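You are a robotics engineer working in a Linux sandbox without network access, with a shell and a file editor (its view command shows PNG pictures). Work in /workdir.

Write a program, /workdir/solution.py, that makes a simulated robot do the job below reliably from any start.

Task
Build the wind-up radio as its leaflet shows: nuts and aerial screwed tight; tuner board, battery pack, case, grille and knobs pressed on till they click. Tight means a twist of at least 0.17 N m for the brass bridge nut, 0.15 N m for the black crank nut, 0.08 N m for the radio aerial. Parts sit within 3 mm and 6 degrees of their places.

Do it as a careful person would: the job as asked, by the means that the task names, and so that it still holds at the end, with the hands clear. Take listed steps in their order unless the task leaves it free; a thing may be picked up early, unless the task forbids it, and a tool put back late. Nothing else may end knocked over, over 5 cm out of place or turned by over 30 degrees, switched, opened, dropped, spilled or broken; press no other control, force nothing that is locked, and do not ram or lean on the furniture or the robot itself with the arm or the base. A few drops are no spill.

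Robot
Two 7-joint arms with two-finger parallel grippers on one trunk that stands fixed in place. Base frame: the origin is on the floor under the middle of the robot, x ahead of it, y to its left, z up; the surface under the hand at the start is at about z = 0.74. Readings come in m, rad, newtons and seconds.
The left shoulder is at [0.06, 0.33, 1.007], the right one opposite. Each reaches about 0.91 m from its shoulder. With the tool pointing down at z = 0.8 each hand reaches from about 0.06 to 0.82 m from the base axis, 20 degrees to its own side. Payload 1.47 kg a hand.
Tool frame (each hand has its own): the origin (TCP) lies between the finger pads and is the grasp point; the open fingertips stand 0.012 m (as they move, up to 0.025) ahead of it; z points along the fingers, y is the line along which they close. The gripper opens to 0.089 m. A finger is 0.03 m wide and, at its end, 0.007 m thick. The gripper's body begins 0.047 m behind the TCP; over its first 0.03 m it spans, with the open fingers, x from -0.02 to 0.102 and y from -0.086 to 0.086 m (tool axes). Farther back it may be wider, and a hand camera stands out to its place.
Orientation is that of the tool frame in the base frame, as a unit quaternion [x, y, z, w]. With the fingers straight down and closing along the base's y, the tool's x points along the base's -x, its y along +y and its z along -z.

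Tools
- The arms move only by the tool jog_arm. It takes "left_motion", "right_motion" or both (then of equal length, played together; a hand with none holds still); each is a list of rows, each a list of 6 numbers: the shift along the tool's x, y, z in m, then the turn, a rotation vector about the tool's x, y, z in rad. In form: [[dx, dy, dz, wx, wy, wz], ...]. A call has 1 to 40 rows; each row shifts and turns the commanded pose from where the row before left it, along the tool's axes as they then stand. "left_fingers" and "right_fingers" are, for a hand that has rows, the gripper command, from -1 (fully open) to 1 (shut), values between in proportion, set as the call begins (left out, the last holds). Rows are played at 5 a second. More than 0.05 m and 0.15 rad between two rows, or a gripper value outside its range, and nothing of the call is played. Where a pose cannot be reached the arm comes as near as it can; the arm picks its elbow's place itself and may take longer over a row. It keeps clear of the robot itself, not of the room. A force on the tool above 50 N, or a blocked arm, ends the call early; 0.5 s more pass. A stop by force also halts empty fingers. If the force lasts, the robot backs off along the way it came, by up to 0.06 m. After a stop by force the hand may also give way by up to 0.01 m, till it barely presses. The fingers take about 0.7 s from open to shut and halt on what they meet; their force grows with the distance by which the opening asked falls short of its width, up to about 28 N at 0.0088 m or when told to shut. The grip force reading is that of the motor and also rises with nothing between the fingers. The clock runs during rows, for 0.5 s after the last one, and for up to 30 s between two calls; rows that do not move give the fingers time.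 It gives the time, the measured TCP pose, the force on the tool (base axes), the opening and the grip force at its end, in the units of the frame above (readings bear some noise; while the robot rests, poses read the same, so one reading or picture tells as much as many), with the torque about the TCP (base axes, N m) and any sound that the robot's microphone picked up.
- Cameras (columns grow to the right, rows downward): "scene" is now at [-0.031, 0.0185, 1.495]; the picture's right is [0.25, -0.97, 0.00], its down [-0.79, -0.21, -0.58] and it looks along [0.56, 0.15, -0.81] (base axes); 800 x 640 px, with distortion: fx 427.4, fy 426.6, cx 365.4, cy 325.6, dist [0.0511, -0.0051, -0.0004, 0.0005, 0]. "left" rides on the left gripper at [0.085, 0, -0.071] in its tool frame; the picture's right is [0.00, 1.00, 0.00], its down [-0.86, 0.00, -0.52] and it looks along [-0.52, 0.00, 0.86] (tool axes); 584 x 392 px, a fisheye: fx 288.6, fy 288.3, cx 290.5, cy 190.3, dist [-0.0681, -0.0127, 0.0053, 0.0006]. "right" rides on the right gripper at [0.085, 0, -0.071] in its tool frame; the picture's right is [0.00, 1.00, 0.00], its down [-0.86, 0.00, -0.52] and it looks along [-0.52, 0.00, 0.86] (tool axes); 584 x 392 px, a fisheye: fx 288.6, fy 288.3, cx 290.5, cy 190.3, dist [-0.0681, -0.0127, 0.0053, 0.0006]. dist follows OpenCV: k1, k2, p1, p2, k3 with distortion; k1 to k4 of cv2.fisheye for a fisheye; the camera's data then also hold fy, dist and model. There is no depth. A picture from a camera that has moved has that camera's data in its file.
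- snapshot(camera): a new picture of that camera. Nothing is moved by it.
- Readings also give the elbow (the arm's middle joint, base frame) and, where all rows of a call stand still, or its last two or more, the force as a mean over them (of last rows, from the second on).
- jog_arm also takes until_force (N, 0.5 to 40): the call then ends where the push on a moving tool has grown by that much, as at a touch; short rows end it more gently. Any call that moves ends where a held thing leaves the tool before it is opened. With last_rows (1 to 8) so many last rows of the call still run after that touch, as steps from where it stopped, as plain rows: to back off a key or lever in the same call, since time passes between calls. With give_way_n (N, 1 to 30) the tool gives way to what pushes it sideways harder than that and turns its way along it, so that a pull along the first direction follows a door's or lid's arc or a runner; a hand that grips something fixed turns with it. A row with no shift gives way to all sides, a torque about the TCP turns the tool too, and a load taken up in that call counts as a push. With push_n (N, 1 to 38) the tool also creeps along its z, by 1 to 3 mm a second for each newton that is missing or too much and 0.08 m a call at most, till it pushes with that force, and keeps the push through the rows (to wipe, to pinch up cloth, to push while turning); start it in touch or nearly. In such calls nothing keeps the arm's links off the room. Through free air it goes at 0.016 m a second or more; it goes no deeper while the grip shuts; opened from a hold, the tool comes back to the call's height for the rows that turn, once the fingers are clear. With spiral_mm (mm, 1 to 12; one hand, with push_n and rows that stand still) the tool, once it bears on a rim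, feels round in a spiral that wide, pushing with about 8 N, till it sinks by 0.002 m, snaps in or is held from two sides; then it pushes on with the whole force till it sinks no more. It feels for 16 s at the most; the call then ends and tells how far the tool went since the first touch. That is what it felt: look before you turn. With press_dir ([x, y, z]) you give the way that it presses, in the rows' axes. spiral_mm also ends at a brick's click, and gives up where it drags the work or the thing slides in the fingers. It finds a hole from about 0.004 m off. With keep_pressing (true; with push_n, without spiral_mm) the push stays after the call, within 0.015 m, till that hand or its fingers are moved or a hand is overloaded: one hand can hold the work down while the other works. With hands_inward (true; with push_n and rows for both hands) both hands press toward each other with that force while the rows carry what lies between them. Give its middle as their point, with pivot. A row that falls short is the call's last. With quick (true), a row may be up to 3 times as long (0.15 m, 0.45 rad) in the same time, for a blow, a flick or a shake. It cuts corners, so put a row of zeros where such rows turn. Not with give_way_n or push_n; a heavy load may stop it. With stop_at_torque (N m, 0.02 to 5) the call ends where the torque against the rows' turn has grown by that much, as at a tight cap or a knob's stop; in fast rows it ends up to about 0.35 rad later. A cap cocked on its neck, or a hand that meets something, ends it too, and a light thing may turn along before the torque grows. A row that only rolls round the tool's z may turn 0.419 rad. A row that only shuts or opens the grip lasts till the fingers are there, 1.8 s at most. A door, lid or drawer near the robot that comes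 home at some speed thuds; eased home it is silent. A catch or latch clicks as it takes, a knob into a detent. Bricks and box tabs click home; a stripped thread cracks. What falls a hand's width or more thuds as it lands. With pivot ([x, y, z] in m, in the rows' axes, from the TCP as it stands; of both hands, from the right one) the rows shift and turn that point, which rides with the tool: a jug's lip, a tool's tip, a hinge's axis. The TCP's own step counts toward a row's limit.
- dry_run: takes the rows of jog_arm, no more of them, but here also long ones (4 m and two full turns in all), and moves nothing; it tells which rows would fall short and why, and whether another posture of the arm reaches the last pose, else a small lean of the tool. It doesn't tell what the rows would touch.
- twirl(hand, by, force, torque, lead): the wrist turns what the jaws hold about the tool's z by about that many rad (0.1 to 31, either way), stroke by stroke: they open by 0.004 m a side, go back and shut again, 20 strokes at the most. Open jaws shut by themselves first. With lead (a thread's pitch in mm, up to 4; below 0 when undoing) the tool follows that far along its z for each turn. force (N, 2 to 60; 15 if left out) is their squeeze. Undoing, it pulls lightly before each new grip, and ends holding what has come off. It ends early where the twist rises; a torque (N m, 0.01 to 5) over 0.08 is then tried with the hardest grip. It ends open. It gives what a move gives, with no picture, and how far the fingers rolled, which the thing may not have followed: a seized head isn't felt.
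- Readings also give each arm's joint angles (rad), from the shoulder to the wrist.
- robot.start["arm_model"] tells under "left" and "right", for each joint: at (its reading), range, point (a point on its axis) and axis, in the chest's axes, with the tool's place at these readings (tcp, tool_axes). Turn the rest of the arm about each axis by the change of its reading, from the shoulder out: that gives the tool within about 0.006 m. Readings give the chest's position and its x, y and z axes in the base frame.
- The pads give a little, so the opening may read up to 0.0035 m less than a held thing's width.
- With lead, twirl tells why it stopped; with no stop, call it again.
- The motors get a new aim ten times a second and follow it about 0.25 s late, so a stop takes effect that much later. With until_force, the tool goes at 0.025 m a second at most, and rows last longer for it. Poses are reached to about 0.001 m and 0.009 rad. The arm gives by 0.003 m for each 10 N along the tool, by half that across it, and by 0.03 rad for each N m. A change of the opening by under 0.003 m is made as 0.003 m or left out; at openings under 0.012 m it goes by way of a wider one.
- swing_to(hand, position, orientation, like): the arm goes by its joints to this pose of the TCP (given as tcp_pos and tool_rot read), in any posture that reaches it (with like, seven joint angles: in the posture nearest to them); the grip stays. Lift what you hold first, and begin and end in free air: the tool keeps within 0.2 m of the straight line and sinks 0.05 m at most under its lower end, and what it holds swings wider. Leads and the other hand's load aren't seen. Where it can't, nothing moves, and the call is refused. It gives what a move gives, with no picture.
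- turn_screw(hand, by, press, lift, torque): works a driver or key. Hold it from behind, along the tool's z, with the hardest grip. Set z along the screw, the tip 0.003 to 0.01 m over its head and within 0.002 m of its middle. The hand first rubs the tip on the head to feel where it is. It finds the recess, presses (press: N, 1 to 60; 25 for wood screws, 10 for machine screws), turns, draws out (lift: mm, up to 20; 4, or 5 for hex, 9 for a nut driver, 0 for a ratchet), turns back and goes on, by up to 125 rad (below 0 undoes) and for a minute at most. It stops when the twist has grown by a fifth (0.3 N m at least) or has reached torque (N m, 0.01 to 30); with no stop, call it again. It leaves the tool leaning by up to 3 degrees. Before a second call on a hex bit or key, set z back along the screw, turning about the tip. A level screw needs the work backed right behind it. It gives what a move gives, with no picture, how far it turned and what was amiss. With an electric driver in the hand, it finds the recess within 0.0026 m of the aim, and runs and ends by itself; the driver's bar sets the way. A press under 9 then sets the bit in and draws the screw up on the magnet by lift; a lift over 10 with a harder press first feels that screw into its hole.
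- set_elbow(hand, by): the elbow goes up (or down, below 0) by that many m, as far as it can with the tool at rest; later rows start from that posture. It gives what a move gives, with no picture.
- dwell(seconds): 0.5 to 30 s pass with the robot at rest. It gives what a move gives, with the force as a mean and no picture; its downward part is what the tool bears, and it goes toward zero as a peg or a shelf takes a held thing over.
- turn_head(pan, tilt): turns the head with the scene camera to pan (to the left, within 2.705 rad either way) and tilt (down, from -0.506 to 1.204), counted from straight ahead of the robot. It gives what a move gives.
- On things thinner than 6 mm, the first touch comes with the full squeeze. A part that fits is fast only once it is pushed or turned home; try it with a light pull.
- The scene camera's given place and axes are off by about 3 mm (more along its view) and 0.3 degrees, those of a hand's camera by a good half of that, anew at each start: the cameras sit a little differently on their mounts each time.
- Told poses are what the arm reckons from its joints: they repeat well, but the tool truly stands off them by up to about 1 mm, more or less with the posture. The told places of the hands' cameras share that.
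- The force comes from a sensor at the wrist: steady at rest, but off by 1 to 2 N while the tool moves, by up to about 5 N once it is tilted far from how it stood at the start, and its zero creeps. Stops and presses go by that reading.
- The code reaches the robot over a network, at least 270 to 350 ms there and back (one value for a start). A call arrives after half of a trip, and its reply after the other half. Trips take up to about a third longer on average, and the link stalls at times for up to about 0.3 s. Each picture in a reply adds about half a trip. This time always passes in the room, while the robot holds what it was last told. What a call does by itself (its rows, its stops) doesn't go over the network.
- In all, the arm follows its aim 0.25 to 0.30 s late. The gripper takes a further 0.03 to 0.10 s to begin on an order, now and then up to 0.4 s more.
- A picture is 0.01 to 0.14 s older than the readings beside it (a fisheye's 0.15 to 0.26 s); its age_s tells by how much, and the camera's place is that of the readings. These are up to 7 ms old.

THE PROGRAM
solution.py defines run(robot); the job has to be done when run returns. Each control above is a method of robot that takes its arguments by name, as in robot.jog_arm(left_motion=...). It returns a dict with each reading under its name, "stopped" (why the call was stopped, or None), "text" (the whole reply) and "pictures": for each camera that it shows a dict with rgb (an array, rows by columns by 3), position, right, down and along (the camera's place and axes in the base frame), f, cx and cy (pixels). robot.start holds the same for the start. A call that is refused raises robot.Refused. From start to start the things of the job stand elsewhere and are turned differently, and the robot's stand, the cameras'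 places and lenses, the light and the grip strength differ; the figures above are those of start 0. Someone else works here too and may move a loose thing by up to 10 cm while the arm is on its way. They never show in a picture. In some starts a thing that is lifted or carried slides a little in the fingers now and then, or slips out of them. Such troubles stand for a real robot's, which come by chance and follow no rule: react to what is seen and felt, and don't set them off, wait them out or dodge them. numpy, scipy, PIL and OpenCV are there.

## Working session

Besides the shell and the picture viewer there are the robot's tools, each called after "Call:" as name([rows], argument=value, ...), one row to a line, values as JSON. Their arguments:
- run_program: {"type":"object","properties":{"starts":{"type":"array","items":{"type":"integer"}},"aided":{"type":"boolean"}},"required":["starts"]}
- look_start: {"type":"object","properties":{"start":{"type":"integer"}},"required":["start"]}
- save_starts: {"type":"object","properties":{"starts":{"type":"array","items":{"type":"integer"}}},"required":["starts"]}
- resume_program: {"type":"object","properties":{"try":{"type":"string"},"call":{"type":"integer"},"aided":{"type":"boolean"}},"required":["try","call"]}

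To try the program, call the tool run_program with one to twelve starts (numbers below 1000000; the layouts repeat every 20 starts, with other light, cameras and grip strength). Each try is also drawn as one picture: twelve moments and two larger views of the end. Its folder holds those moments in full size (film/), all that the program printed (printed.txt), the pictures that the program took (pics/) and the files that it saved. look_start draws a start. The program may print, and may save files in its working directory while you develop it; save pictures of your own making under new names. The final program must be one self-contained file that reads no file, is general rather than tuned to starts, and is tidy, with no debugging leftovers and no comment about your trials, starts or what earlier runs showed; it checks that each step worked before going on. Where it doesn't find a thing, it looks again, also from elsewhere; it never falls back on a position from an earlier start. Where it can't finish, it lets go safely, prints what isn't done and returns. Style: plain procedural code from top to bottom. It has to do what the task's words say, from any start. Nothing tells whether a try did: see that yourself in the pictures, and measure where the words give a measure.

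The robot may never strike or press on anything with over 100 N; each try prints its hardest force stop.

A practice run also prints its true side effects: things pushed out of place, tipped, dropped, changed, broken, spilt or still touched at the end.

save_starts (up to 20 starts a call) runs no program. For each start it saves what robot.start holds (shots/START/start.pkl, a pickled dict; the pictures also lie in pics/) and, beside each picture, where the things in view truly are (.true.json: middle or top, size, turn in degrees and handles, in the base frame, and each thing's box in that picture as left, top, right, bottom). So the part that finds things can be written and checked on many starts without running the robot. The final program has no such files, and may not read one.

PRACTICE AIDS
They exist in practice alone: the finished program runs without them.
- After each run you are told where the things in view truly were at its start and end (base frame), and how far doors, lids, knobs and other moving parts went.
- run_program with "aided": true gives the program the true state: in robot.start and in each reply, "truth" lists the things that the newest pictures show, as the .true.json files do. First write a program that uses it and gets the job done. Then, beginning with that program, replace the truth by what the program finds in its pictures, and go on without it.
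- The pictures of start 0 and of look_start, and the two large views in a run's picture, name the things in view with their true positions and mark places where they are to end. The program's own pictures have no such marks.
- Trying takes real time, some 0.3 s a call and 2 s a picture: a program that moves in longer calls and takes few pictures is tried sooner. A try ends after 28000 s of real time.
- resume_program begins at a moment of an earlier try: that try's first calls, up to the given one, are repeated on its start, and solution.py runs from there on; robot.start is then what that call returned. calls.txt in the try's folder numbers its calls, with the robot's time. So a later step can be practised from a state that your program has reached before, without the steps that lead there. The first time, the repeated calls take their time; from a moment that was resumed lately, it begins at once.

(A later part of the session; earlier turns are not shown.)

```bash
cd /workdir/w; cat src/h_work.py src/i_run.py
```

```text
# ---------------------------------------------------------------------------------------------------- handling

CLOSE_REACHES = (10, 7, 5, 3, 2, 2)


def aligned(kind, pose, like):
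    """The pose, which for a round thing is spun to be as near as can be to the other one."""
    turn = (inverse(pose) @ like)[:2, :2]
    return pose @ frame(axes=rot([0, 0, np.arctan2(turn[1, 0] - turn[0, 1], np.trace(turn)) * (kind in ROUND)]))


def refit(job, thing, views, spread):
    """Fits a thing to new pictures, and notes how much of its edges and colours they show."""
    others = [other for other in job.things if other is not thing]
    for view in views:
        study(view, job.table, others)
    screens = screens_near(thing.kind, thing.pose, others)
    thing.pose, thing.share = fit(SHAPES[thing.kind], thing.pose, views, np.array(spread), screens, reaches=CLOSE_REACHES)
    thing.colour = colour(thing, views)


def feel(job, hand, start, goal, force=4.0, slow=0.006):
    """Moves straight to the goal, the last bit slowly, unless it meets something. Tells how far short it ended."""
    way, before = (goal - start)[:3, 3], tool(job, hand)
    near = shifted(goal, -unit(way) * min(slow, length(way)))
    follow(job, hand, start, straight(start, near, 0.02) + straight(near, goal, 2 * MM), until_force=force)
    return length(way) - (tool(job, hand) - before)[:3, 3] @ unit(way)


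def stand_off(thing, goal):
    """How far the tool has to back off from this pose for its fingertips to be clear of the thing."""
    hull = carry(inverse(goal) @ thing.pose, SKINS[thing.kind])
    return max(0.037 - hull[np.abs(hull[:, 0]) < 0.025, 2].min(initial=0.02), 0.018)


def withdraw(job, thing):
    """Opens the fingers and draws them back from the thing."""
    here = tool(job, thing.hand)
    set_fingers(job, thing.hand, thing.width + 2 * GAP)
    move(job, thing.hand, backed(here, stand_off(thing, here)), 0.015)


def pinch(job, thing):
    """Shuts the fingers, and makes sure that they hold the thing."""
    set_fingers(job, thing.hand, 0)
    if abs(opening(job, thing.hand) - thing.width + 1.5 * MM) > 3.5 * MM:
        withdraw(job, thing)
        thing.sure = False
        raise Trouble(f"the fingers didn't close on the {thing.kind} as they should")


def take(job, thing, way):
    """Takes a thing up in the planned way, after a last look at it from just before the fingers."""
    hand, grip, pose = way.hand, way.grip, way.pose
    thing.hand, thing.width, back = hand, way.width, stand_off(thing, pose @ grip)
    set_fingers(job, hand, thing.width + 2 * way.gap)
    travel(job, hand, backed(pose @ grip, back))
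    view = photograph(job, hand)
    refit(job, thing, [view], [4 * MM, 4 * MM, 0.4 * MM, 0.005, 0.005, 0.08])
    goal = aligned(thing.kind, thing.pose, pose) @ grip
    if thing.share < 0.45 and not credible(thing, -0.5 - job.leniency) or length((goal - pose @ grip)[:3, 3]) > 5 * MM:
        thing.sure = False
        raise Trouble(f"the {thing.kind} isn't where it was")
    follow(job, hand, view.tool, [backed(goal, back - 6 * MM)])
    if feel(job, hand, backed(goal, back - 6 * MM), goal, 5.0) > 2.5 * MM:
        withdraw(job, thing)
        thing.sure = False
        raise Trouble(f"the fingers met something on their way to the {thing.kind}")
    error = inverse(tool(job, hand)) @ goal
    pinch(job, thing)
    thing.in_hand = thing.gripped = frame(error[:3, 3] * [1, 0, 1], rot(rotvec(error) * [0, 1, 0])) @ inverse(grip)
    thing.pose, job.held = goal @ inverse(grip), thing
    move(job, hand, raised(tool(job, hand), 0.025), 0.009)


def slides(view):
    """The ways in which a thing may slide and swivel between the fingers, in the tool's frame."""
    pads = np.array([0, 0, tip_reach(view.width) - 8 * MM])
    return np.array([shifted(turned(np.eye(4), [0, swivel, 0], pads), np.array([aside, 0, sink]) * MM)
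                     for aside, sink, swivel in itertools.product(range(-9, 10, 3), range(-6, 13, 3), np.arange(-3, 4) * 0.12)])


def strayed(thing, poses):
    """How unlikely it is that the held thing has come to sit at these poses in the hand."""
    shifts = length(placed(poses, MIDDLES[thing.kind][None])[:, 0] - middle(thing.kind, thing.gripped))
    return shifts / 0.02 + length(Rotation.from_matrix(poses[:, :3, :3] @ thing.gripped[:3, :3].T).as_rotvec()) / 0.5


def sight_load(job, view):
    """Notes how the held thing sits in the fingers, where it may have slid, and that it hides part of the view."""
    thing = job.held
    kind, start = thing.kind, view.tool @ thing.gripped
    study(view, job.table, [other for other in job.things if other is not thing])
    rays = evidence([view], middle(kind, start), RADII[kind] + 0.015, 2500)
    guesses = slides(view) @ thing.gripped
    gain, area = merits(kind, view.tool @ guesses, rays)
    slid = view.tool @ guesses[(gain - 0.3 * area * strayed(thing, guesses)).argmax()]
    roll = 0.003 if kind in ROUND else 0.01
    firm, slack = [MM, 0.5 * MM, 0.5 * MM, 0.003, 0.012, roll], [2 * MM, 0.5 * MM, 3 * MM, 0.003, 0.08, roll]
    poses, shares = map(np.array, zip(*(
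        fit(SHAPES[kind], guess, [view], np.array(spread), axes=view.tool[:3, :3], reaches=CLOSE_REACHES)
        for guess, spread in ((start, firm), (start, slack), (slid, slack)))))
    gain, area = merits(kind, poses, rays)
    thing.scores = gain / (area.mean() + 1e-9) + 5 * shares - strayed(thing, inverse(view.tool) @ poses)
    best = (thing.scores - [0, 0.4, 0.5]).argmax()
    thing.in_hand, thing.share = inverse(view.tool) @ poses[best], shares[best]
    if best:
        thing.gripped = thing.in_hand
    view.screens.append((SHAPES[kind], poses[best]))


def lay_down(job, pose):
    """Puts the held thing down in this pose."""
    thing = job.held
    travel(job, thing.hand, raised(pose, 0.025) @ inverse(thing.in_hand))
    view = photograph(job, thing.hand)
    sight_load(job, view)
    over = raised(pose, 0.02) @ inverse(thing.in_hand)
    follow(job, thing.hand, view.tool, straight(view.tool, over, 0.015))
    feel(job, thing.hand, over, raised(over, -0.023), 3.0, 0.01)
    thing.pose, thing.sure, job.held = tool(job, thing.hand) @ thing.in_hand, False, None
    withdraw(job, thing)
    thing.pose = min(settled(thing.kind, thing.pose, [bottom(thing.kind, pose)]),
                     key=lambda rest: length(rotvec(rest @ inverse(thing.pose))))
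    thing.sure = tilt(pose) < 0.2 and thing.kind in SLANTS


# ---------------------------------------------------------------------------------------------------- the radio


def assembly(job):
    """The solids of the chassis and of all that sits on it, in its frame."""
    offsets = [(thing.kind, raised(thing.step.place, thing.height)[[0, 1, 2, 2], 3]) for thing in job.things if thing.step]
    return np.concatenate([SHAPES["chassis"], *(SHAPES[kind] + np.float32([0, *offset, 0, 0, 0]) for kind, offset in offsets)])


def place_radio(job, pose):
    job.chassis.pose = frame([*pose[:2, 3], TABLE], rot([0, 0, np.arctan2(pose[1, 0], pose[0, 0])]))
    for thing in job.things:
        if thing.step:
            thing.pose = job.chassis.pose @ raised(thing.step.place, thing.height)


def sight_radio(job, view):
    """Where the radio stands as this picture has it. The case in the hand hides it."""
    if job.held and job.held.kind == "case":
        return job.chassis.pose
    spread = np.array([3 * MM, 3 * MM, 0.5 * MM, 0.003, 0.003, 0.02])
    pose, job.chassis.share = max((fit(assembly(job), job.chassis.pose, [view], spread, reaches=reaches)
                                   for reaches in (CLOSE_REACHES, (24, 16, *CLOSE_REACHES))), key=lambda found: found[1])
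    if job.chassis.share < 0.28:
        job.chassis.sure = False
        raise Trouble("the radio isn't where it was")
    place_radio(job, pose)
    return pose


def find_radio(job):
    """Finds the radio anew."""
    kind = "case" if any(thing.kind == "case" and thing.step for thing in job.things) else "chassis"
    others = [thing for thing in job.things if thing is not job.chassis and not thing.step]
    views = look_round(job, job.chassis.pose[:3, 3] + 0.04 * UP, 0.32, 3)
    for view in views:
        study(view, job.table, others)
    claims = offers(kind, views, length(GROUND - job.chassis.pose[:2, 3]) < 0.16, others, 2)
    pose, share = max((fit(assembly(job), start, views, FLAT, reaches=(12, 8, 6, 4, 3, 2))
                       for start in [job.chassis.pose, *(claim.pose for claim in claims)]), key=lambda found: found[1])
    if share < 0.28:
        raise Trouble("the radio wasn't found")
    place_radio(job, pose)
    job.chassis.sure = True


def best_tool(job, tools, hands, width, rise, without=None):
    """Of these poses of the tool, the number of that which one of these hands reaches best, and that hand."""
    ground = terrain(job, without)
    crowded = np.minimum(crowding(job, frame([0, 0, MM]) @ tools, width, ground),
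                         4 + crowding(job, frame([0, 0, 3 * MM]) @ tools, width, ground, 2 * MM))
    costs = np.array([crowded + 0.5 * (hand != job.busy)
                      + 0.15 * (3 - np.trace(tools[:, :3, :3] @ tool(job, hand)[:3, :3].T, axis1=1, axis2=2))
                      + sum(postures(job, hand, frame([0, 0, up]) @ tools, ground)[1] for up in (0, rise)) / 2 for hand in hands])
    if np.isinf(costs.min()):
        raise Trouble("no hand gets to the place on the radio")
    side, number = np.unravel_index(costs.argmin(), costs.shape)
    return number, hands[side]


def line_up(job, place, height):
    """Brings the held part, by sight, to this height over its place on the chassis."""
    thing = job.held
    for _ in range(4):
        view = photograph(job, thing.hand)
        sight_load(job, view)
        seat = frame((sight_radio(job, view) @ place)[:3, 3], job.chassis.pose[:3, :3] @ place[:3, :3])
        pose = view.tool @ thing.in_hand
        error = inverse(raised(seat, height)) @ pose
        if length(error[:2, 3]) < MM and length(rotvec(error)) < 0.02:
            break
        goal = raised(seat, height + np.clip(error[2, 3], 0, 2 * length(error[:2, 3]) - 4 * MM).clip(0)) @ inverse(thing.in_hand)
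        follow(job, thing.hand, view.tool, straight(view.tool, goal, 0.015))
    else:
        view.tool = goal
    follow(job, thing.hand, view.tool, straight(view.tool, raised(seat, height - 2 * MM) @ inverse(thing.in_hand), 0.012))


def height_over(job, place):
    """How high the held part is over its place on the chassis."""
    return (tool(job, job.held.hand) @ job.held.in_hand)[2, 3] - TABLE - place[2, 3]


def push(job, hand, force, **options):
    """Pushes straight down with this force for a while."""
    act(job, "jog_arm", **{f"{hand}_motion": [[0] * 6] * 6}, push_n=force, press_dir=(-tool(job, hand)[2, :3]).tolist(), **options)


def lower(job, step, feel_round):
    """Lowers the held part onto its place: lightly, then firmly, then maybe feeling round. Tells whether it got there."""
    hand, harder = job.held.hand, 0
    for _ in range(8):
        here, before = tool(job, hand), height_over(job, step.place)
        if harder == 0:
            feel(job, hand, here, raised(here, -2 * MM - before), slow=0.006)
        else:
            push(job, hand, 8, **({"spiral_mm": 3} if harder == 2 else {}))
            push(job, hand, 1)
        height = height_over(job, step.place)
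        if height < step.slack:
            return True
        harder = 0 if height < before - 1.5 * MM and (harder or height < step.entry - 3 * MM) else harder + 1
        if harder > 1 + feel_round:
            break
    return False


def put_in(job, step):
    """Sets the held part on its place."""
    thing = job.held
    for attempt in range(3):
        tools = seats(job, step) @ inverse(thing.in_hand)
        number, hand = best_tool(job, tools, [thing.hand], thing.width, step.entry + 0.025)
        travel(job, hand, raised(tools[number], step.entry + 0.025))
        line_up(job, step.place @ spins(step.kind)[number], step.entry + 6 * MM)
        down, height = lower(job, step, feel_round=attempt > 0), height_over(job, step.place)
        upside_down = step.kind == "battery" and height < 4 * MM
        if job.clicked or down and not upside_down:
            thing.step, thing.height, thing.fast, job.held = step, max(height, 0), False, None
            return place_radio(job, job.chassis.pose)
        move(job, hand, raised(tool(job, hand), step.entry + 0.025 - height), 0.008)
        if upside_down:
            raise Trouble("the battery met no clip, so it is upside down")
    job.chassis.sure = False
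    raise Trouble(f"the {thing.kind} didn't go onto its place")


def come_to(job, thing, hand, way, width, short=0.0):
    """Brings the hand, by sight, to a part on the radio: to this pose in the chassis' frame, or so much short of it.

    Gives that pose in the base frame."""
    thing.hand, thing.width, back = hand, width, stand_off(thing, job.chassis.pose @ way)
    set_fingers(job, hand, width + 2 * GAP * (short == 0))
    travel(job, hand, backed(job.chassis.pose @ way, back))
    view = photograph(job, hand)
    goal = frame((sight_radio(job, view) @ way)[:3, 3], (job.chassis.pose @ way)[:3, :3])
    follow(job, hand, view.tool, [backed(goal, back - 6 * MM)])
    if feel(job, hand, backed(goal, back - 6 * MM), backed(goal, short)) > 2.5 * MM + short:
        withdraw(job, thing)
        thing.sure = False
        raise Trouble(f"the fingers met something on their way to the {thing.kind}")
    return goal


def inspect(job, thing):
    """Looks whether a part that was let go is on its place. If one picture leaves a doubt, it takes more."""
    views = [photograph(job, thing.hand)]
    seat = sight_radio(job, views[0]) @ thing.step.place
    for least, leeway in ((1.5, 0), (0.5, 3 * MM)):
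        thing.pose = raised(seat, thing.height)
        refit(job, thing, views, [0.3 * MM, 0.3 * MM, 4 * MM, 0.005, 0.005, 0.05])
        error = inverse(seat) @ thing.pose
        if (thing.colour + 5 * thing.share > least and error[2, 3] < thing.step.slack + leeway
                and (thing.kind in ROUND or abs(rotvec(error)[2]) < 0.08)):
            thing.sure = True
            return place_radio(job, job.chassis.pose)
        if not leeway:
            views = look_round(job, middle(thing.kind, seat), 0.13 + RADII[thing.kind], 3)
    thing.step, thing.sure = None, False
    raise Trouble(f"the {thing.kind} doesn't sit on its place")


# ---------------------------------------------------------------------------------------------------- making fast

# Where the fingertips press on a part (mm), and the opening for that. On the tuner they stand on its two shafts.
TOPS = {"battery": (0, 0, 49.8, 0), "tuner": (0, 4, 61.3, 38.5), "case": (0, 16.5, 78, 0), "knob": (0, 0, 15.8, 0),
        "grille": (0, 0, 12.8, 0)}
TWISTS = {"brass nut": 0.17, "black nut": 0.15, "aerial": 0.08}
# Grips for turning, in the part's frame, with the tool's origin on its axis, and their widths. The aerial's rod is
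# too thin for the full twist, so it is finished by its collar, with the hand leaning past the rod.
TURNING = {"brass nut": (frame([0, 0, 0.03], pointing(0)), 0.024), "black nut": (frame([0, 0, 0.031], pointing(0)), 0.0246),
           "aerial": (frame([0, 0, 0.074], pointing(0)), 0.0056)}
COLLAR = (frame([0, 0, 0.042], pointing(0, -0.61)), 0.0154)
TURNS = {"brass nut": 7.2, "black nut": 7.2, "aerial": 4.4}
NUDGES = np.linspace(-0.25, 0.25, 6)


def press_home(job, hand, gap, force):
    """Goes slowly down, by the gap and by as much as the arm may give, till the push has grown to this force."""
    move(job, hand, raised(tool(job, hand), -gap - 0.8 * MM * force), 1.5 * MM, until_force=force)


def press_on_top(job, thing):
    """Presses on a part with the fingertips."""
    x, y, z, width = np.array(TOPS[thing.kind]) * MM
    top = frame([x, y, z + tip_reach(width)], pointing(np.pi / 2))
    turns = spins(thing.kind) if thing.kind in ROUND else np.eye(4)[None]
    ways = thing.step.place @ np.concatenate([turns @ top, turns @ top @ frame(axes=rot(np.pi * UP))])
    number, hand = best_tool(job, job.chassis.pose @ ways, HANDS, width, 0.06, thing)
    goal = come_to(job, thing, hand, ways[number], width, thing.step.slack)
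    press_home(job, hand, thing.step.slack, 37)
    move(job, hand, raised(goal, 0.025), 0.01)
    set_fingers(job, hand, 0.05)


def press(job, thing, in_fingers):
    """Presses a part home till it clicks: first as it is held, then with the fingertips and more force."""
    if in_fingers:
        if not job.clicked:
            press_home(job, thing.hand, thing.height, 26)
        thing.height = 0.0
        withdraw(job, thing)
    for _ in range(3):
        if not job.clicked:
            inspect(job, thing)
            press_on_top(job, thing)
    place_radio(job, job.chassis.pose)
    thing.fast = job.clicked
    if not thing.fast:
        thing.step, thing.sure = None, False
        raise Trouble(f"the {thing.kind} didn't click")


def best_arc(job, thing, grip, width, widest):
    """For turning a part on the radio by this grip: the hand, its middle pose in the chassis' frame, and how far it
    may turn to either side, at most by so many twelfths of a half turn."""
    ways, ground, arcs = thing.step.place @ spins(thing.kind) @ grip, terrain(job, thing), []
    tools = job.chassis.pose @ ways
    room, over = crowding(job, tools, width, ground), frame(0.04 * UP) @ backed(tools, stand_off(thing, tools[0]))
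    for hand in HANDS:
        joints, strain = postures(job, hand, tools, ground)
        leap = np.abs(joints - np.roll(joints, 1, 0)).max(1) > 0.9
        cost = np.where(leap, np.inf, room + strain)
        coming = np.minimum(postures(job, hand, over, ground)[1], 8) + 0.5 * (hand != job.busy) + 0.3 * job.random.random(len(ways))
        for half in range(1, widest + 1):
            worst = np.max([np.roll(cost, by) for by in range(-half, half + 1)], 0) + coming + 6 / half
            arcs.append((worst.min(), hand, ways[worst.argmin()], half * np.pi / 12))
    cost, *arc = min(arcs, key=lambda arc: arc[0])
    if np.isinf(cost):
        raise Trouble(f"no hand has room to turn the {thing.kind}")
    return arc


def clockwise(pose, angle):
    return turned(pose, -angle * UP, pose[:3, 3])


def roll(job, hand, centre, angle, width=None, **options):
    """Sets the fingers, if a width is given, and turns the hand till it stands this far clockwise of the centre pose.

    Gives the twist against a clockwise turn that the wrist then reads."""
    before = rotvec(centre @ inverse(tool(job, hand)))[2]
    start = clockwise(centre, before)
    poses = straight(start, clockwise(centre, angle), yaw=before - angle, turn=0.41 if centre[2, 2] < -0.999 else 0.14)
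    follow(job, hand, start, [start] * (width is not None) + poses, width, **options)
    return job.reading[f"{hand}_ft_torque"][2]


def take_hold(job, thing, grip, width, widest):
    """Sets open fingers about a part that is to be turned. Gives the tool's pose, and its play to either side."""
    hand, way, half = best_arc(job, thing, grip, width, widest)
    centre = come_to(job, thing, hand, way, width)
    while half > 0.3 and not in_reach(job, hand, centre, [clockwise(centre, side * half) for side in (-1, 0, 1)]):
        half -= np.pi / 12
    return centre, half


def wind(job, thing, centre, half):
    """Runs a part down, stroke by stroke, till the twist rises or the thread must be at its end."""
    for _ in range(int(TURNS[thing.kind] * np.pi / half) + 1):
        roll(job, thing.hand, centre, -half, thing.width + 2 * GAP)
        roll(job, thing.hand, centre, half, 0, stop_at_torque=0.18)
        if job.reading["stopped"]:
            break
    thing.height = 0.0
    place_radio(job, job.chassis.pose)


def tighten(job, thing, centre):
    """Turns on in small nudges, for as long as the part resists. Tells whether more than the twist that is asked for
    was felt again and again. What the wrist reads with open fingers is taken off."""
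    hand, wanted, twists = thing.hand, TWISTS[thing.kind], []
    for _ in range(6):
        idle = [roll(job, hand, centre, angle, thing.width + 2 * GAP) for angle in NUDGES[[-1, 0]]]
        pinch(job, thing)
        for angle, zero in zip(NUDGES[1:], np.linspace(*idle[::-1], len(NUDGES))[1:]):
            twists.append(roll(job, hand, centre, angle) - zero)
            if sum(twist > wanted for twist in twists) >= 4:
                return True
        if len(twists) >= 10 and max(twists[-10:]) < 0.5 * wanted:
            break
    return False


def screw(job, thing, in_fingers):
    """Runs a part down its thread and tightens it."""
    if in_fingers:
        withdraw(job, thing)
        inspect(job, thing)
    centre, half = take_hold(job, thing, *TURNING[thing.kind], 6)
    wind(job, thing, centre, half)
    if thing.kind == "aerial":
        withdraw(job, thing)
        centre, _ = take_hold(job, thing, *COLLAR, 1)
    tight = tighten(job, thing, centre)
    withdraw(job, thing)
    inspect(job, thing)
    thing.fast = tight


# ---------------------------------------------------------------------------------------------------- the job

PATIENCE = 1500


def new_job(robot):
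    return SimpleNamespace(robot=robot, reading=dict(robot.start), arm_model=robot.start["arm_model"], things=[], held=None,
                           chassis=None, clicked=False, wall=-0.45, offsets={hand: np.zeros(3) for hand in HANDS}, busy="left",
                           failures=[], leniency=0.0, random=np.random.default_rng(0))


def seated(job, step):
    return next((thing for thing in job.things if thing.step is step), None)


def is_done(job, step):
    return bool(seated(job, step) and seated(job, step).fast)


def tidy_up(job):
    """After trouble: lays a load back where it was taken, and finds the radio again if it may have moved."""
    if job.held:
        lay_down(job, job.held.pose)
    if not job.chassis.sure:
        find_radio(job)


def fetch(job, step):
    """Takes a part for this step, laying it down afresh till it is held as it goes in."""
    for _ in range(4):
        thing = find(job, step.kind)
        way = plan(job, thing, step)
        job.failures.append((way.hand, way.pose @ way.grip))
        take(job, thing, way)
        if way.laying is None:
            return thing
        lay_down(job, way.laying)
        job.failures = []
    raise Trouble(f"the {step.kind} still lies badly")


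def work_on(job, step):
    """Takes a step of the leaflet from wherever it stands to its end."""
    thing = seated(job, step)
    in_fingers = thing is None
    if in_fingers:
        thing = fetch(job, step)
        put_in(job, step)
    elif not job.clicked:
        look_round(job, middle(thing.kind, thing.pose), 0.13 + RADII[thing.kind], 1)
        thing.hand = job.busy
        inspect(job, thing)
    if step.finish == "press":
        press(job, thing, in_fingers)
    elif step.finish == "screw":
        screw(job, thing, in_fingers)
    else:
        if in_fingers:
            withdraw(job, thing)
            inspect(job, thing)
        thing.fast = True


def carry_out(job, step):
    """Tries a step till it is done. Tells whether it is."""
    job.failures, job.leniency, job.clicked, begun = [], 0.0, False, job.reading["t"]
    for attempt in range(14):
        try:
            tidy_up(job)
            doubtful = [thing for thing in loose(job) if thing.kind == step.kind and not thing.sure and not credible(thing, 0.7)]
            if doubtful and attempt % 4 == 3:
                look_elsewhere(job, doubtful[0])
            work_on(job, step)
        except (Trouble, job.robot.Refused) as trouble:
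            print(f"{step.kind}: {trouble}")
        if is_done(job, step) or job.reading["t"] > begun + PATIENCE:
            break
    return is_done(job, step)


def take_stock(job):
    """Finds the things on the table. Tells whether the chassis is among them."""
    for attempt in range(3):
        try:
            views = survey(job, attempt)
            find_furnishings(job, views)
            find_parts(job, views, job.open_ground)
            return True
        except (Trouble, job.robot.Refused) as trouble:
            print(trouble)
    return False


def leave(job):
    """Puts down what is still held, and takes the hands away from the table."""
    for _ in range(3):
        try:
            if job.held:
                lay_down(job, job.held.pose)
            for hand in sorted(HANDS, key=lambda hand: hand != job.busy):
                park(job, hand)
            return
        except (Trouble, job.robot.Refused) as trouble:
            print(trouble)


def run(robot):
    job = new_job(robot)
    if take_stock(job):
        for step in STEPS:
            if not carry_out(job, step):
                break
    leave(job)
    undone = [step.kind for step in STEPS if not is_done(job, step)]
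    print("Not done: " + ", ".join(undone) if undone else "The radio is built.")
```

Call:
run_program(starts=[67,76,60,65,89,77,68,62,70,63,64,72])

```text
start 67: the program ran to its end; ended at 1001 s after 534 calls; force stops 0; side effects: wr tuner is still touched; picture: runs/024_start67/film.png
truly, at the start (base frame, m): radio chassis middle [0.489, 0.265, 0.796], turned -95.0 degrees; spring drum middle [0.385, 0.079, 0.78], turned -170.0 degrees; cream gear middle [0.557, -0.24, 0.757], turned 76.0 degrees; red gear middle [0.617, 0.15, 0.757], turned -18.0 degrees; small dynamo middle [0.506, -0.173, 0.77], turned -47.0 degrees; white spacer middle [0.602, 0.248, 0.757], turned -87.0 degrees; white spacer middle [0.506, -0.095, 0.771], turned -175.0 degrees; blue gear bridge middle [0.461, -0.056, 0.769], turned -95.0 degrees; small loudspeaker middle [0.35, -0.168, 0.764], turned 26.0 degrees; yellow crank middle [0.342, -0.032, 0.755], turned -143.0 degrees; brass bridge nut middle [0.253, 0.1, 0.747], turned -30.0 degrees; brass bridge nut middle [0.361, 0.337, 0.747], turned 56.0 degrees; tuner board middle [0.272, 0.23, 0.749], turned -142.0 degrees; green battery pack middle [0.58, 0.091, 0.747], turned 174.0 degrees; teal radio case middle [0.623, 0.59, 0.779], turned -76.0 degrees; speaker grille middle [0.321, 0.583, 0.747], turned -7.0 degrees
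truly, at the end (base frame, m): radio chassis middle [0.488, 0.265, 0.796], turned -95.0 degrees; spring drum middle [0.526, 0.311, 0.792], turned -177.0 degrees; cream gear middle [0.524, 0.276, 0.769], turned 82.0 degrees; red gear middle [0.522, 0.247, 0.769], turned -26.0 degrees; small dynamo middle [0.519, 0.221, 0.768], turned 38.0 degrees; white spacer middle [0.53, 0.353, 0.769], turned -121.0 degrees; blue gear bridge middle [0.523, 0.271, 0.79], turned -95.0 degrees; small loudspeaker middle [0.35, -0.168, 0.764], turned 26.0 degrees; yellow crank middle [0.342, -0.032, 0.755], turned -143.0 degrees; brass bridge nut middle [0.516, 0.188, 0.8], turned -39.0 degrees; brass bridge nut middle [0.53, 0.353, 0.8], turned 2.0 degrees; tuner board middle [0.459, 0.3, 0.93], turned 89.0 degrees; green battery pack middle [0.445, 0.175, 0.777], turned -94.0 degrees; teal radio case middle [0.623, 0.59, 0.779], turned -76.0 degrees; speaker grille middle [0.321, 0.583, 0.747], turned -7.0 degrees; black crank nut middle [0.31, 0.033, 0.749], turned -62.0 degrees
undone ['tuner', 'speaker', 'case', 'knob', 'knob', 'grille', 'crank', 'aerial', 'black nut'] troubles ['534 tuner: the hand found no way', '534 tuner: the hand found no way', '534 tuner: the hand found no way', '534 tuner: the hand found no way', '534 tuner: the hand found no way', '534 tuner: the hand found no way', '534 tuner: the hand found no way', '534 tuner: the hand found no way', '534 tuner: the hand found no way', '534 tuner: the hand found no way', '534 tuner: the hand found no way', '534 tuner: the hand found no way']

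start 76: the program ran to its end; ended at 1539 s after 920 calls; force stops 0; side effects: none; picture: runs/024_start76/film.png
truly, at the start (base frame, m): radio chassis middle [0.581, 0.272, 0.796], turned 104.0 degrees; spring drum middle [0.336, 0.032, 0.78], turned 5.0 degrees; cream gear middle [0.543, -0.126, 0.771], turned 14.0 degrees; red gear middle [0.505, 0.109, 0.756], turned 94.0 degrees; small dynamo middle [0.676, 0.08, 0.756], turned -73.0 degrees; white spacer middle [0.393, -0.126, 0.757], turned 123.0 degrees; white spacer middle [0.552, -0.251, 0.757], turned 37.0 degrees; blue gear bridge middle [0.492, -0.026, 0.769], turned -90.0 degrees; small loudspeaker middle [0.812, -0.085, 0.764], turned 34.0 degrees; yellow crank middle [0.347, 0.116, 0.755], turned -139.0 degrees; brass bridge nut middle [0.434, 0.321, 0.747], turned 111.0 degrees; brass bridge nut middle [0.439, -0.077, 0.747], turned 60.0 degrees; tuner board middle [0.405, 0.221, 0.749], turned 119.0 degrees; green battery pack middle [0.424, 0.103, 0.747], turned -112.0 degrees; teal radio case middle [0.581, 0.556, 0.779], turned -86.0 degrees; speaker grille middle [0.406, 0.437, 0.747], turned 124.0 degrees
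truly, at the end (base frame, m): radio chassis middle [0.581, 0.272, 0.796], turned 104.0 degrees; spring drum middle [0.559, 0.216, 0.792], turned 31.0 degrees; yellow crank middle [0.553, 0.238, 0.845], turned 104.0 degrees; teal radio case middle [0.581, 0.272, 0.791], turned 104.0 degrees; speaker grille middle [0.631, 0.215, 0.822], turned 108.0 degrees; black crank nut middle [0.397, 0.026, 0.749], turned -111.0 degrees; radio aerial middle [0.514, 0.357, 0.873], turned -93.0 degrees; orange radio knob middle [0.601, 0.322, 0.824], turned -37.0 degrees; orange radio knob middle [0.612, 0.277, 0.824], turned -154.0 degrees
undone ['aerial', 'black nut'] troubles ["105 cream gear: the cream gear isn't where it was", '532 battery: the battery met no clip, so it is upside down', '839 aerial: no hand has room to turn the aerial', '846 aerial: no hand has room to turn the aerial', '852 aerial: no hand has room to turn the aerial', '858 aerial: no hand has room to turn the aerial', '864 aerial: no hand has room to turn the aerial', '870 aerial: no hand has room to turn the aerial', '876 aerial: no hand has room to turn the aerial', '882 aerial: no hand has room to turn the aerial', '888 aerial: no hand has room to turn the aerial', '894 aerial: no hand has room to turn the aerial']

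start 60: the program ran to its end; ended at 1849 s after 1004 calls; force stops 0; side effects: none; picture: runs/024_start60/film.png
truly, at the start (base frame, m): radio chassis middle [0.462, 0.219, 0.796], turned -180.0 degrees; spring drum middle [0.7, -0.037, 0.78], turned 18.0 degrees; cream gear middle [0.571, -0.083, 0.771], turned -51.0 degrees; red gear middle [0.354, 0.005, 0.757], turned -114.0 degrees; small dynamo middle [0.509, -0.235, 0.754], turned -30.0 degrees; white spacer middle [0.343, 0.087, 0.757], turned -56.0 degrees; white spacer middle [0.313, 0.223, 0.757], turned 104.0 degrees; blue gear bridge middle [0.492, -0.026, 0.769], turned -90.0 degrees; small loudspeaker middle [0.585, -0.257, 0.764], turned 93.0 degrees; yellow crank middle [0.299, 0.294, 0.755], turned 99.0 degrees; brass bridge nut middle [0.326, 0.098, 0.747], turned -147.0 degrees; brass bridge nut middle [0.635, 0.171, 0.747], turned -55.0 degrees; tuner board middle [0.626, 0.379, 0.749], turned -77.0 degrees; green battery pack middle [0.4, 0.518, 0.747], turned -66.0 degrees; teal radio case middle [0.621, 0.628, 0.779], turned 51.0 degrees; speaker grille middle [0.298, 0.52, 0.747], turned -63.0 degrees
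truly, at the end (base frame, m): radio chassis middle [0.461, 0.22, 0.796], turned 180.0 degrees; spring drum middle [0.511, 0.186, 0.792], turned 5.0 degrees; yellow crank middle [0.489, 0.186, 0.847], turned 178.0 degrees; teal radio case middle [0.461, 0.22, 0.791], turned 180.0 degrees; speaker grille middle [0.529, 0.255, 0.822], turned -66.0 degrees; black crank nut middle [0.511, 0.185, 0.849], turned -156.0 degrees; radio aerial middle [0.363, 0.175, 0.869], turned -110.0 degrees; orange radio knob middle [0.418, 0.251, 0.824], turned 109.0 degrees; orange radio knob middle [0.464, 0.251, 0.824], turned 8.0 degrees
undone [] troubles ["90 dynamo: the dynamo isn't where it was", '816 crank: the hand found no way']

start 65: the program ran to its end; ended at 1964 s after 1108 calls; force stops 0; side effects: none; picture: runs/024_start65/film.png
truly, at the start (base frame, m): radio chassis middle [0.554, 0.083, 0.796], turned 62.0 degrees; spring drum middle [0.713, -0.234, 0.78], turned -155.0 degrees; cream gear middle [0.454, -0.387, 0.757], turned -112.0 degrees; red gear middle [0.537, -0.433, 0.757], turned -99.0 degrees; small dynamo middle [0.56, -0.168, 0.77], turned 146.0 degrees; white spacer middle [0.397, -0.311, 0.757], turned 30.0 degrees; white spacer middle [0.399, -0.217, 0.757], turned -160.0 degrees; blue gear bridge middle [0.468, -0.227, 0.769], turned -86.0 degrees; small loudspeaker middle [0.72, -0.386, 0.764], turned -146.0 degrees; yellow crank middle [0.357, -0.045, 0.755], turned -67.0 degrees; brass bridge nut middle [0.381, 0.061, 0.747], turned -124.0 degrees; brass bridge nut middle [0.351, -0.343, 0.747], turned -74.0 degrees; tuner board middle [0.33, 0.153, 0.749], turned -165.0 degrees; green battery pack middle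 [0.375, 0.256, 0.747], turned 147.0 degrees; teal radio case middle [0.685, 0.424, 0.779], turned -178.0 degrees; speaker grille middle [0.492, 0.358, 0.747], turned -29.0 degrees
truly, at the end (base frame, m): radio chassis middle [0.554, 0.083, 0.796], turned 63.0 degrees; spring drum middle [0.5, 0.054, 0.792], turned -141.0 degrees; yellow crank middle [0.51, 0.074, 0.847], turned 61.0 degrees; teal radio case middle [0.554, 0.083, 0.791], turned 63.0 degrees; speaker grille middle [0.554, 0.006, 0.822], turned -26.0 degrees; black crank nut middle [0.5, 0.055, 0.849], turned -53.0 degrees; radio aerial middle [0.559, 0.191, 0.869], turned -28.0 degrees; orange radio knob middle [0.601, 0.107, 0.824], turned -13.0 degrees; orange radio knob middle [0.58, 0.066, 0.824], turned -156.0 degrees
undone [] troubles ['78 dynamo: the dynamo slipped out of the fingers', '257 cream gear: the cream gear slipped out of the fingers', "291 cream gear: the cream gear isn't where it was"]

start 89: the program ran to its end; ended at 1969 s after 1055 calls; force stops 0; side effects: none; picture: runs/024_start89/film.png
truly, at the start (base frame, m): radio chassis middle [0.446, 0.121, 0.796], turned -90.0 degrees; spring drum middle [0.595, -0.029, 0.78], turned -115.0 degrees; cream gear middle [0.621, 0.072, 0.757], turned -2.0 degrees; red gear middle [0.307, -0.166, 0.757], turned 157.0 degrees; small dynamo middle [0.661, -0.289, 0.756], turned 173.0 degrees; white spacer middle [0.554, 0.168, 0.757], turned -27.0 degrees; white spacer middle [0.29, 0.075, 0.757], turned -57.0 degrees; blue gear bridge middle [0.442, -0.176, 0.769], turned -90.0 degrees; small loudspeaker middle [0.689, -0.203, 0.764], turned -38.0 degrees; yellow crank middle [0.289, -0.295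, 0.755], turned -46.0 degrees; brass bridge nut middle [0.373, -0.276, 0.747], turned -11.0 degrees; brass bridge nut middle [0.327, -0.061, 0.747], turned 96.0 degrees; tuner board middle [0.351, 0.309, 0.749], turned 82.0 degrees; green battery pack middle [0.315, 0.129, 0.747], turned -92.0 degrees; teal radio case middle [0.534, 0.387, 0.779], turned -92.0 degrees; speaker grille middle [0.298, 0.442, 0.747], turned 104.0 degrees
truly, at the end (base frame, m): radio chassis middle [0.444, 0.121, 0.796], turned -91.0 degrees; spring drum middle [0.479, 0.17, 0.792], turned -152.0 degrees; yellow crank middle [0.479, 0.148, 0.847], turned -93.0 degrees; teal radio case middle [0.444, 0.121, 0.791], turned -91.0 degrees; speaker grille middle [0.41, 0.19, 0.822], turned 104.0 degrees; black crank nut middle [0.48, 0.17, 0.849], turned 21.0 degrees; radio aerial middle [0.487, 0.022, 0.869], turned -89.0 degrees; orange radio knob middle [0.412, 0.079, 0.824], turned 34.0 degrees; orange radio knob middle [0.413, 0.125, 0.824], turned 42.0 degrees
undone [] troubles ['440 battery: the hand found no way', '486 battery: the hand found no way', '529 battery: the hand found no way', "563 battery: the battery isn't where it was", '865 crank: the hand found no way']

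start 77: the program ran to its end; ended at 1756 s after 922 calls; force stops 0; side effects: none; picture: runs/024_start77/film.png
truly, at the start (base frame, m): radio chassis middle [0.603, 0.138, 0.796], turned -45.0 degrees; spring drum middle [0.676, -0.094, 0.794], turned 31.0 degrees; cream gear middle [0.747, -0.17, 0.757], turned -178.0 degrees; red gear middle [0.679, -0.33, 0.757], turned 129.0 degrees; small dynamo middle [0.649, -0.174, 0.77], turned -7.0 degrees; white spacer middle [0.392, -0.118, 0.757], turned -131.0 degrees; white spacer middle [0.376, 0.008, 0.757], turned 127.0 degrees; blue gear bridge middle [0.542, -0.126, 0.769], turned -90.0 degrees; small loudspeaker middle [0.418, -0.226, 0.764], turned 169.0 degrees; yellow crank middle [0.417, -0.064, 0.755], turned 154.0 degrees; brass bridge nut middle [0.405, 0.081, 0.747], turned -178.0 degrees; brass bridge nut middle [0.432, -0.005, 0.747], turned -9.0 degrees; tuner board middle [0.505, 0.359, 0.749], turned 67.0 degrees; green battery pack middle [0.413, 0.246, 0.747], turned -147.0 degrees; teal radio case middle [0.715, 0.487, 0.779], turned 84.0 degrees; speaker grille middle [0.474, 0.471, 0.747], turned -28.0 degrees
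truly, at the end (base frame, m): radio chassis middle [0.602, 0.139, 0.796], turned -45.0 degrees; spring drum middle [0.591, 0.199, 0.792], turned -1.0 degrees; yellow crank middle [0.606, 0.183, 0.847], turned -47.0 degrees; teal radio case middle [0.602, 0.139, 0.791], turned -45.0 degrees; speaker grille middle [0.529, 0.163, 0.822], turned -42.0 degrees; black crank nut middle [0.591, 0.199, 0.849], turned -26.0 degrees; radio aerial middle [0.703, 0.101, 0.869], turned -83.0 degrees; orange radio knob middle [0.578, 0.119, 0.824], turned -138.0 degrees; orange radio knob middle [0.61, 0.087, 0.824], turned 71.0 degrees
undone [] troubles ['45 dynamo: the dynamo slipped out of the fingers']

start 68: the program ran to its end; ended at 2697 s after 1466 calls; force stops 0; side effects: none; picture: runs/024_start68/film.png
truly, at the start (base frame, m): radio chassis middle [0.57, 0.2, 0.796], turned -90.0 degrees; spring drum middle [0.669, -0.289, 0.78], turned -153.0 degrees; cream gear middle [0.725, -0.103, 0.756], turned 13.0 degrees; red gear middle [0.486, 0.021, 0.757], turned -154.0 degrees; small dynamo middle [0.449, -0.058, 0.756], turned -157.0 degrees; white spacer middle [0.613, -0.097, 0.771], turned 9.0 degrees; white spacer middle [0.659, -0.065, 0.771], turned 70.0 degrees; blue gear bridge middle [0.542, -0.076, 0.769], turned -90.0 degrees; small loudspeaker middle [0.435, -0.251, 0.764], turned 138.0 degrees; yellow crank middle [0.412, 0.411, 0.755], turned 4.0 degrees; brass bridge nut middle [0.43, 0.164, 0.747], turned -75.0 degrees; brass bridge nut middle [0.359, 0.017, 0.747], turned 11.0 degrees; tuner board middle [0.697, 0.089, 0.749], turned -45.0 degrees; green battery pack middle [0.542, 0.376, 0.747], turned 29.0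 degrees; teal radio case middle [0.772, 0.538, 0.779], turned 138.0 degrees; speaker grille middle [0.472, 0.587, 0.747], turned -62.0 degrees
truly, at the end (base frame, m): radio chassis middle [0.567, 0.2, 0.796], turned -90.0 degrees; spring drum middle [0.602, 0.25, 0.792], turned -99.0 degrees; yellow crank middle [0.602, 0.227, 0.847], turned -91.0 degrees; teal radio case middle [0.567, 0.2, 0.791], turned -90.0 degrees; speaker grille middle [0.532, 0.267, 0.822], turned -54.0 degrees; black crank nut middle [0.602, 0.249, 0.849], turned -26.0 degrees; radio aerial middle [0.612, 0.102, 0.869], turned -27.0 degrees; orange radio knob middle [0.536, 0.203, 0.824], turned -55.0 degrees; orange radio knob middle [0.536, 0.157, 0.824], turned 34.0 degrees
undone [] troubles ["128 dynamo: the dynamo isn't where it was", "912 aerial: the aerial doesn't sit on its place", "1018 aerial: the aerial doesn't sit on its place", '1256 black nut: the hand found no way', '1299 black nut: the hand found no way']

start 62: the program ran to its end; ended at 1986 s after 1075 calls; force stops 0; side effects: none; picture: runs/024_start62/film.png
truly, at the start (base frame, m): radio chassis middle [0.52, 0.2, 0.796], turned -90.0 degrees; spring drum middle [0.386, -0.054, 0.78], turned -103.0 degrees; cream gear middle [0.614, -0.134, 0.771], turned 2.0 degrees; red gear middle [0.439, 0.031, 0.757], turned 160.0 degrees; small dynamo middle [0.675, -0.279, 0.754], turned 178.0 degrees; white spacer middle [0.321, 0.164, 0.757], turned 49.0 degrees; white spacer middle [0.403, 0.125, 0.757], turned -122.0 degrees; blue gear bridge middle [0.533, -0.083, 0.769], turned -88.0 degrees; small loudspeaker middle [0.413, -0.189, 0.764], turned 21.0 degrees; yellow crank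 middle [0.377, 0.027, 0.755], turned 93.0 degrees; brass bridge nut middle [0.322, 0.039, 0.747], turned -15.0 degrees; brass bridge nut middle [0.668, 0.12, 0.747], turned -127.0 degrees; tuner board middle [0.379, 0.316, 0.749], turned 44.0 degrees; green battery pack middle [0.669, 0.246, 0.747], turned 7.0 degrees; teal radio case middle [0.572, 0.521, 0.779], turned -91.0 degrees; speaker grille middle [0.394, 0.59, 0.747], turned -169.0 degrees
truly, at the end (base frame, m): radio chassis middle [0.518, 0.2, 0.796], turned -90.0 degrees; spring drum middle [0.554, 0.25, 0.792], turned -95.0 degrees; yellow crank middle [0.554, 0.228, 0.847], turned -91.0 degrees; teal radio case middle [0.518, 0.2, 0.791], turned -90.0 degrees; speaker grille middle [0.484, 0.269, 0.822], turned -179.0 degrees; black crank nut middle [0.554, 0.25, 0.849], turned -132.0 degrees; radio aerial middle [0.563, 0.102, 0.869], turned -78.0 degrees; orange radio knob middle [0.487, 0.158, 0.824], turned -38.0 degrees; orange radio knob middle [0.487, 0.204, 0.824], turned 168.0 degrees
undone [] troubles ["237 red gear: the red gear isn't where it was"]

start 70: the program ran to its end; ended at 1749 s after 949 calls; force stops 0; side effects: none; picture: runs/024_start70/film.png
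truly, at the start (base frame, m): radio chassis middle [0.57, 0.2, 0.796], turned -90.0 degrees; spring drum middle [0.596, -0.299, 0.78], turned -155.0 degrees; cream gear middle [0.7, 0.045, 0.757], turned 21.0 degrees; red gear middle [0.479, -0.091, 0.757], turned -23.0 degrees; small dynamo middle [0.724, -0.049, 0.756], turned 109.0 degrees; white spacer middle [0.7, 0.136, 0.757], turned 171.0 degrees; white spacer middle [0.457, -0.014, 0.747], turned 29.0 degrees; blue gear bridge middle [0.542, -0.076, 0.769], turned -90.0 degrees; small loudspeaker middle [0.788, -0.151, 0.764], turned 123.0 degrees; yellow crank middle [0.415, 0.08, 0.755], turned 123.0 degrees; brass bridge nut middle [0.486, -0.036, 0.747], turned -101.0 degrees; brass bridge nut middle [0.427, -0.24, 0.747], turned -177.0 degrees; tuner board middle [0.409, 0.227, 0.749], turned -143.0 degrees; green battery pack middle [0.406, -0.173, 0.747], turned 82.0 degrees; teal radio case middle [0.598, 0.534, 0.779], turned -91.0 degrees; speaker grille middle [0.457, 0.573, 0.747], turned 18.0 degrees
truly, at the end (base frame, m): radio chassis middle [0.569, 0.199, 0.796], turned -90.0 degrees; spring drum middle [0.604, 0.249, 0.792], turned 126.0 degrees; yellow crank middle [0.604, 0.227, 0.847], turned -92.0 degrees; teal radio case middle [0.569, 0.199, 0.791], turned -90.0 degrees; speaker grille middle [0.534, 0.267, 0.822], turned 22.0 degrees; black crank nut middle [0.604, 0.249, 0.849], turned 142.0 degrees; radio aerial middle [0.613, 0.101, 0.869], turned -54.0 degrees; orange radio knob middle [0.538, 0.156, 0.824], turned -70.0 degrees; orange radio knob middle [0.538, 0.202, 0.824], turned -99.0 degrees
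undone [] troubles ["37 dynamo: the dynamo isn't where it was", '570 tuner: the hand found no way']

start 63: the program ran to its end; ended at 2163 s after 1210 calls; force stops 0; side effects: none; picture: runs/024_start63/film.png
truly, at the start (base frame, m): radio chassis middle [0.65, 0.162, 0.796], turned 88.0 degrees; spring drum middle [0.591, -0.329, 0.78], turned -39.0 degrees; cream gear middle [0.445, -0.127, 0.757], turned -83.0 degrees; red gear middle [0.726, -0.009, 0.757], turned 161.0 degrees; small dynamo middle [0.734, -0.104, 0.756], turned 167.0 degrees; white spacer middle [0.404, 0.07, 0.757], turned 10.0 degrees; white spacer middle [0.418, -0.051, 0.757], turned 35.0 degrees; blue gear bridge middle [0.534, -0.125, 0.769], turned -91.0 degrees; small loudspeaker middle [0.414, -0.209, 0.764], turned 149.0 degrees; yellow crank middle [0.456, 0.017, 0.755], turned 81.0 degrees; brass bridge nut middle [0.386, -0.007, 0.747], turned 9.0 degrees; brass bridge nut middle [0.521, 0.042, 0.747], turned -55.0 degrees; tuner board middle [0.481, 0.24, 0.749], turned 6.0 degrees; green battery pack middle [0.501, 0.104, 0.747], turned 28.0 degrees; teal radio case middle [0.621, 0.474, 0.779], turned -170.0 degrees; speaker grille middle [0.433, 0.534, 0.747], turned 127.0 degrees
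truly, at the end (base frame, m): radio chassis middle [0.649, 0.161, 0.796], turned 87.0 degrees; spring drum middle [0.612, 0.113, 0.792], turned -47.0 degrees; yellow crank middle [0.613, 0.135, 0.847], turned 86.0 degrees; teal radio case middle [0.649, 0.161, 0.791], turned 87.0 degrees; speaker grille middle [0.681, 0.092, 0.822], turned 124.0 degrees; black crank nut middle [0.612, 0.113, 0.849], turned 136.0 degrees; radio aerial middle [0.608, 0.261, 0.869], turned -179.0 degrees; orange radio knob middle [0.68, 0.157, 0.824], turned -37.0 degrees; orange radio knob middle [0.682, 0.203, 0.824], turned 113.0 degrees
undone [] troubles ['309 spacer: no way was found to take the spacer', '335 spacer: no way was found to take the spacer', '362 spacer: no way was found to take the spacer']

start 64: the program ran to its end; ended at 1379 s after 718 calls; force stops 0; side effects: none; picture: runs/024_start64/film.png
truly, at the start (base frame, m): radio chassis middle [0.629, 0.166, 0.796], turned 178.0 degrees; spring drum middle [0.473, -0.105, 0.78], turned 129.0 degrees; cream gear middle [0.46, -0.324, 0.757], turned 108.0 degrees; red gear middle [0.645, -0.021, 0.757], turned 109.0 degrees; small dynamo middle [0.457, -0.017, 0.756], turned 5.0 degrees; white spacer middle [0.673, -0.073, 0.747], turned 168.0 degrees; white spacer middle [0.717, -0.081, 0.757], turned -80.0 degrees; blue gear bridge middle [0.566, -0.198, 0.769], turned -90.0 degrees; small loudspeaker middle [0.568, -0.016, 0.764], turned -69.0 degrees; yellow crank middle [0.463, 0.053, 0.755], turned 90.0 degrees; brass bridge nut middle [0.762, 0.039, 0.747], turned -14.0 degrees; brass bridge nut middle [0.451, -0.231, 0.747], turned -162.0 degrees; tuner board middle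 [0.352, 0.14, 0.745], turned 85.0 degrees; green battery pack middle [0.382, -0.094, 0.747], turned -162.0 degrees; teal radio case middle [0.617, 0.454, 0.779], turned -179.0 degrees; speaker grille middle [0.39, 0.329, 0.747], turned 104.0 degrees
truly, at the end (base frame, m): radio chassis middle [0.624, 0.166, 0.796], turned 178.0 degrees; spring drum middle [0.672, 0.129, 0.792], turned 143.0 degrees; small loudspeaker middle [0.694, 0.198, 0.776], turned -41.0 degrees; yellow crank middle [0.463, 0.053, 0.755], turned 90.0 degrees; tuner board middle [0.605, 0.202, 0.795], turned 178.0 degrees; teal radio case middle [0.624, 0.166, 0.791], turned 177.0 degrees; speaker grille middle [0.39, 0.329, 0.747], turned 104.0 degrees; black crank nut middle [0.662, 0.044, 0.749], turned -18.0 degrees; radio aerial middle [0.692, -0.327, 0.797], turned -90.0 degrees; orange radio knob middle [0.582, 0.199, 0.824], turned 20.0 degrees; orange radio knob middle [0.628, 0.197, 0.824], turned 128.0 degrees; radio leaflet middle [0.9, 0.147, 0.873], turned -91.0 degrees; wooden peg board middle [0.64, -0.227, 0.754], turned -90.0 degrees
undone ['grille', 'crank', 'aerial', 'black nut'] troubles ["105 cream gear: the cream gear isn't where it was", '705 grille: the hand found no way', '706 grille: the hand found no way', '707 grille: the hand found no way', '708 grille: the hand found no way', '709 grille: the hand found no way', '710 grille: the hand found no way', '711 grille: the hand found no way', '712 grille: the hand found no way', '713 grille: the hand found no way', '714 grille: the hand found no way', '715 grille: the hand found no way']

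start 72: the program ran to its end; ended at 1838 s after 981 calls; force stops 0; side effects: none; picture: runs/024_start72/film.png
truly, at the start (base frame, m): radio chassis middle [0.623, 0.204, 0.796], turned 55.0 degrees; spring drum middle [0.514, -0.313, 0.787], turned 126.0 degrees; cream gear middle [0.362, -0.168, 0.757], turned 114.0 degrees; red gear middle [0.766, -0.251, 0.757], turned -170.0 degrees; small dynamo middle [0.386, -0.098, 0.756], turned 12.0 degrees; white spacer middle [0.447, -0.069, 0.757], turned 144.0 degrees; white spacer middle [0.718, -0.197, 0.757], turned -73.0 degrees; blue gear bridge middle [0.542, -0.126, 0.769], turned -90.0 degrees; small loudspeaker middle [0.655, -0.339, 0.764], turned 86.0 degrees; yellow crank middle [0.446, 0.128, 0.755], turned -123.0 degrees; brass bridge nut middle [0.725, 0.028, 0.747], turned 125.0 degrees; brass bridge nut middle [0.486, -0.222, 0.747], turned -9.0 degrees; tuner board middle [0.431, 0.265, 0.749], turned 110.0 degrees; green battery pack middle [0.406, 0.021, 0.747], turned 24.0 degrees; teal radio case middle [0.718, 0.556, 0.779], turned 50.0 degrees; speaker grille middle [0.412, 0.47, 0.747], turned -139.0 degrees
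truly, at the end (base frame, m): radio chassis middle [0.622, 0.105, 0.796], turned 47.0 degrees; spring drum middle [0.562, 0.093, 0.792], turned -100.0 degrees; yellow crank middle [0.577, 0.109, 0.847], turned 45.0 degrees; teal radio case middle [0.622, 0.105, 0.791], turned 47.0 degrees; speaker grille middle [0.6, 0.032, 0.822], turned -178.0 degrees; black crank nut middle [0.562, 0.093, 0.849], turned 111.0 degrees; radio aerial middle [0.656, 0.207, 0.869], turned -18.0 degrees; orange radio knob middle [0.674, 0.115, 0.824], turned -138.0 degrees; orange radio knob middle [0.642, 0.082, 0.824], turned 132.0 degrees
undone [] troubles ["56 dynamo: the dynamo isn't where it was", "758 aerial: the aerial didn't go onto its place"]
```

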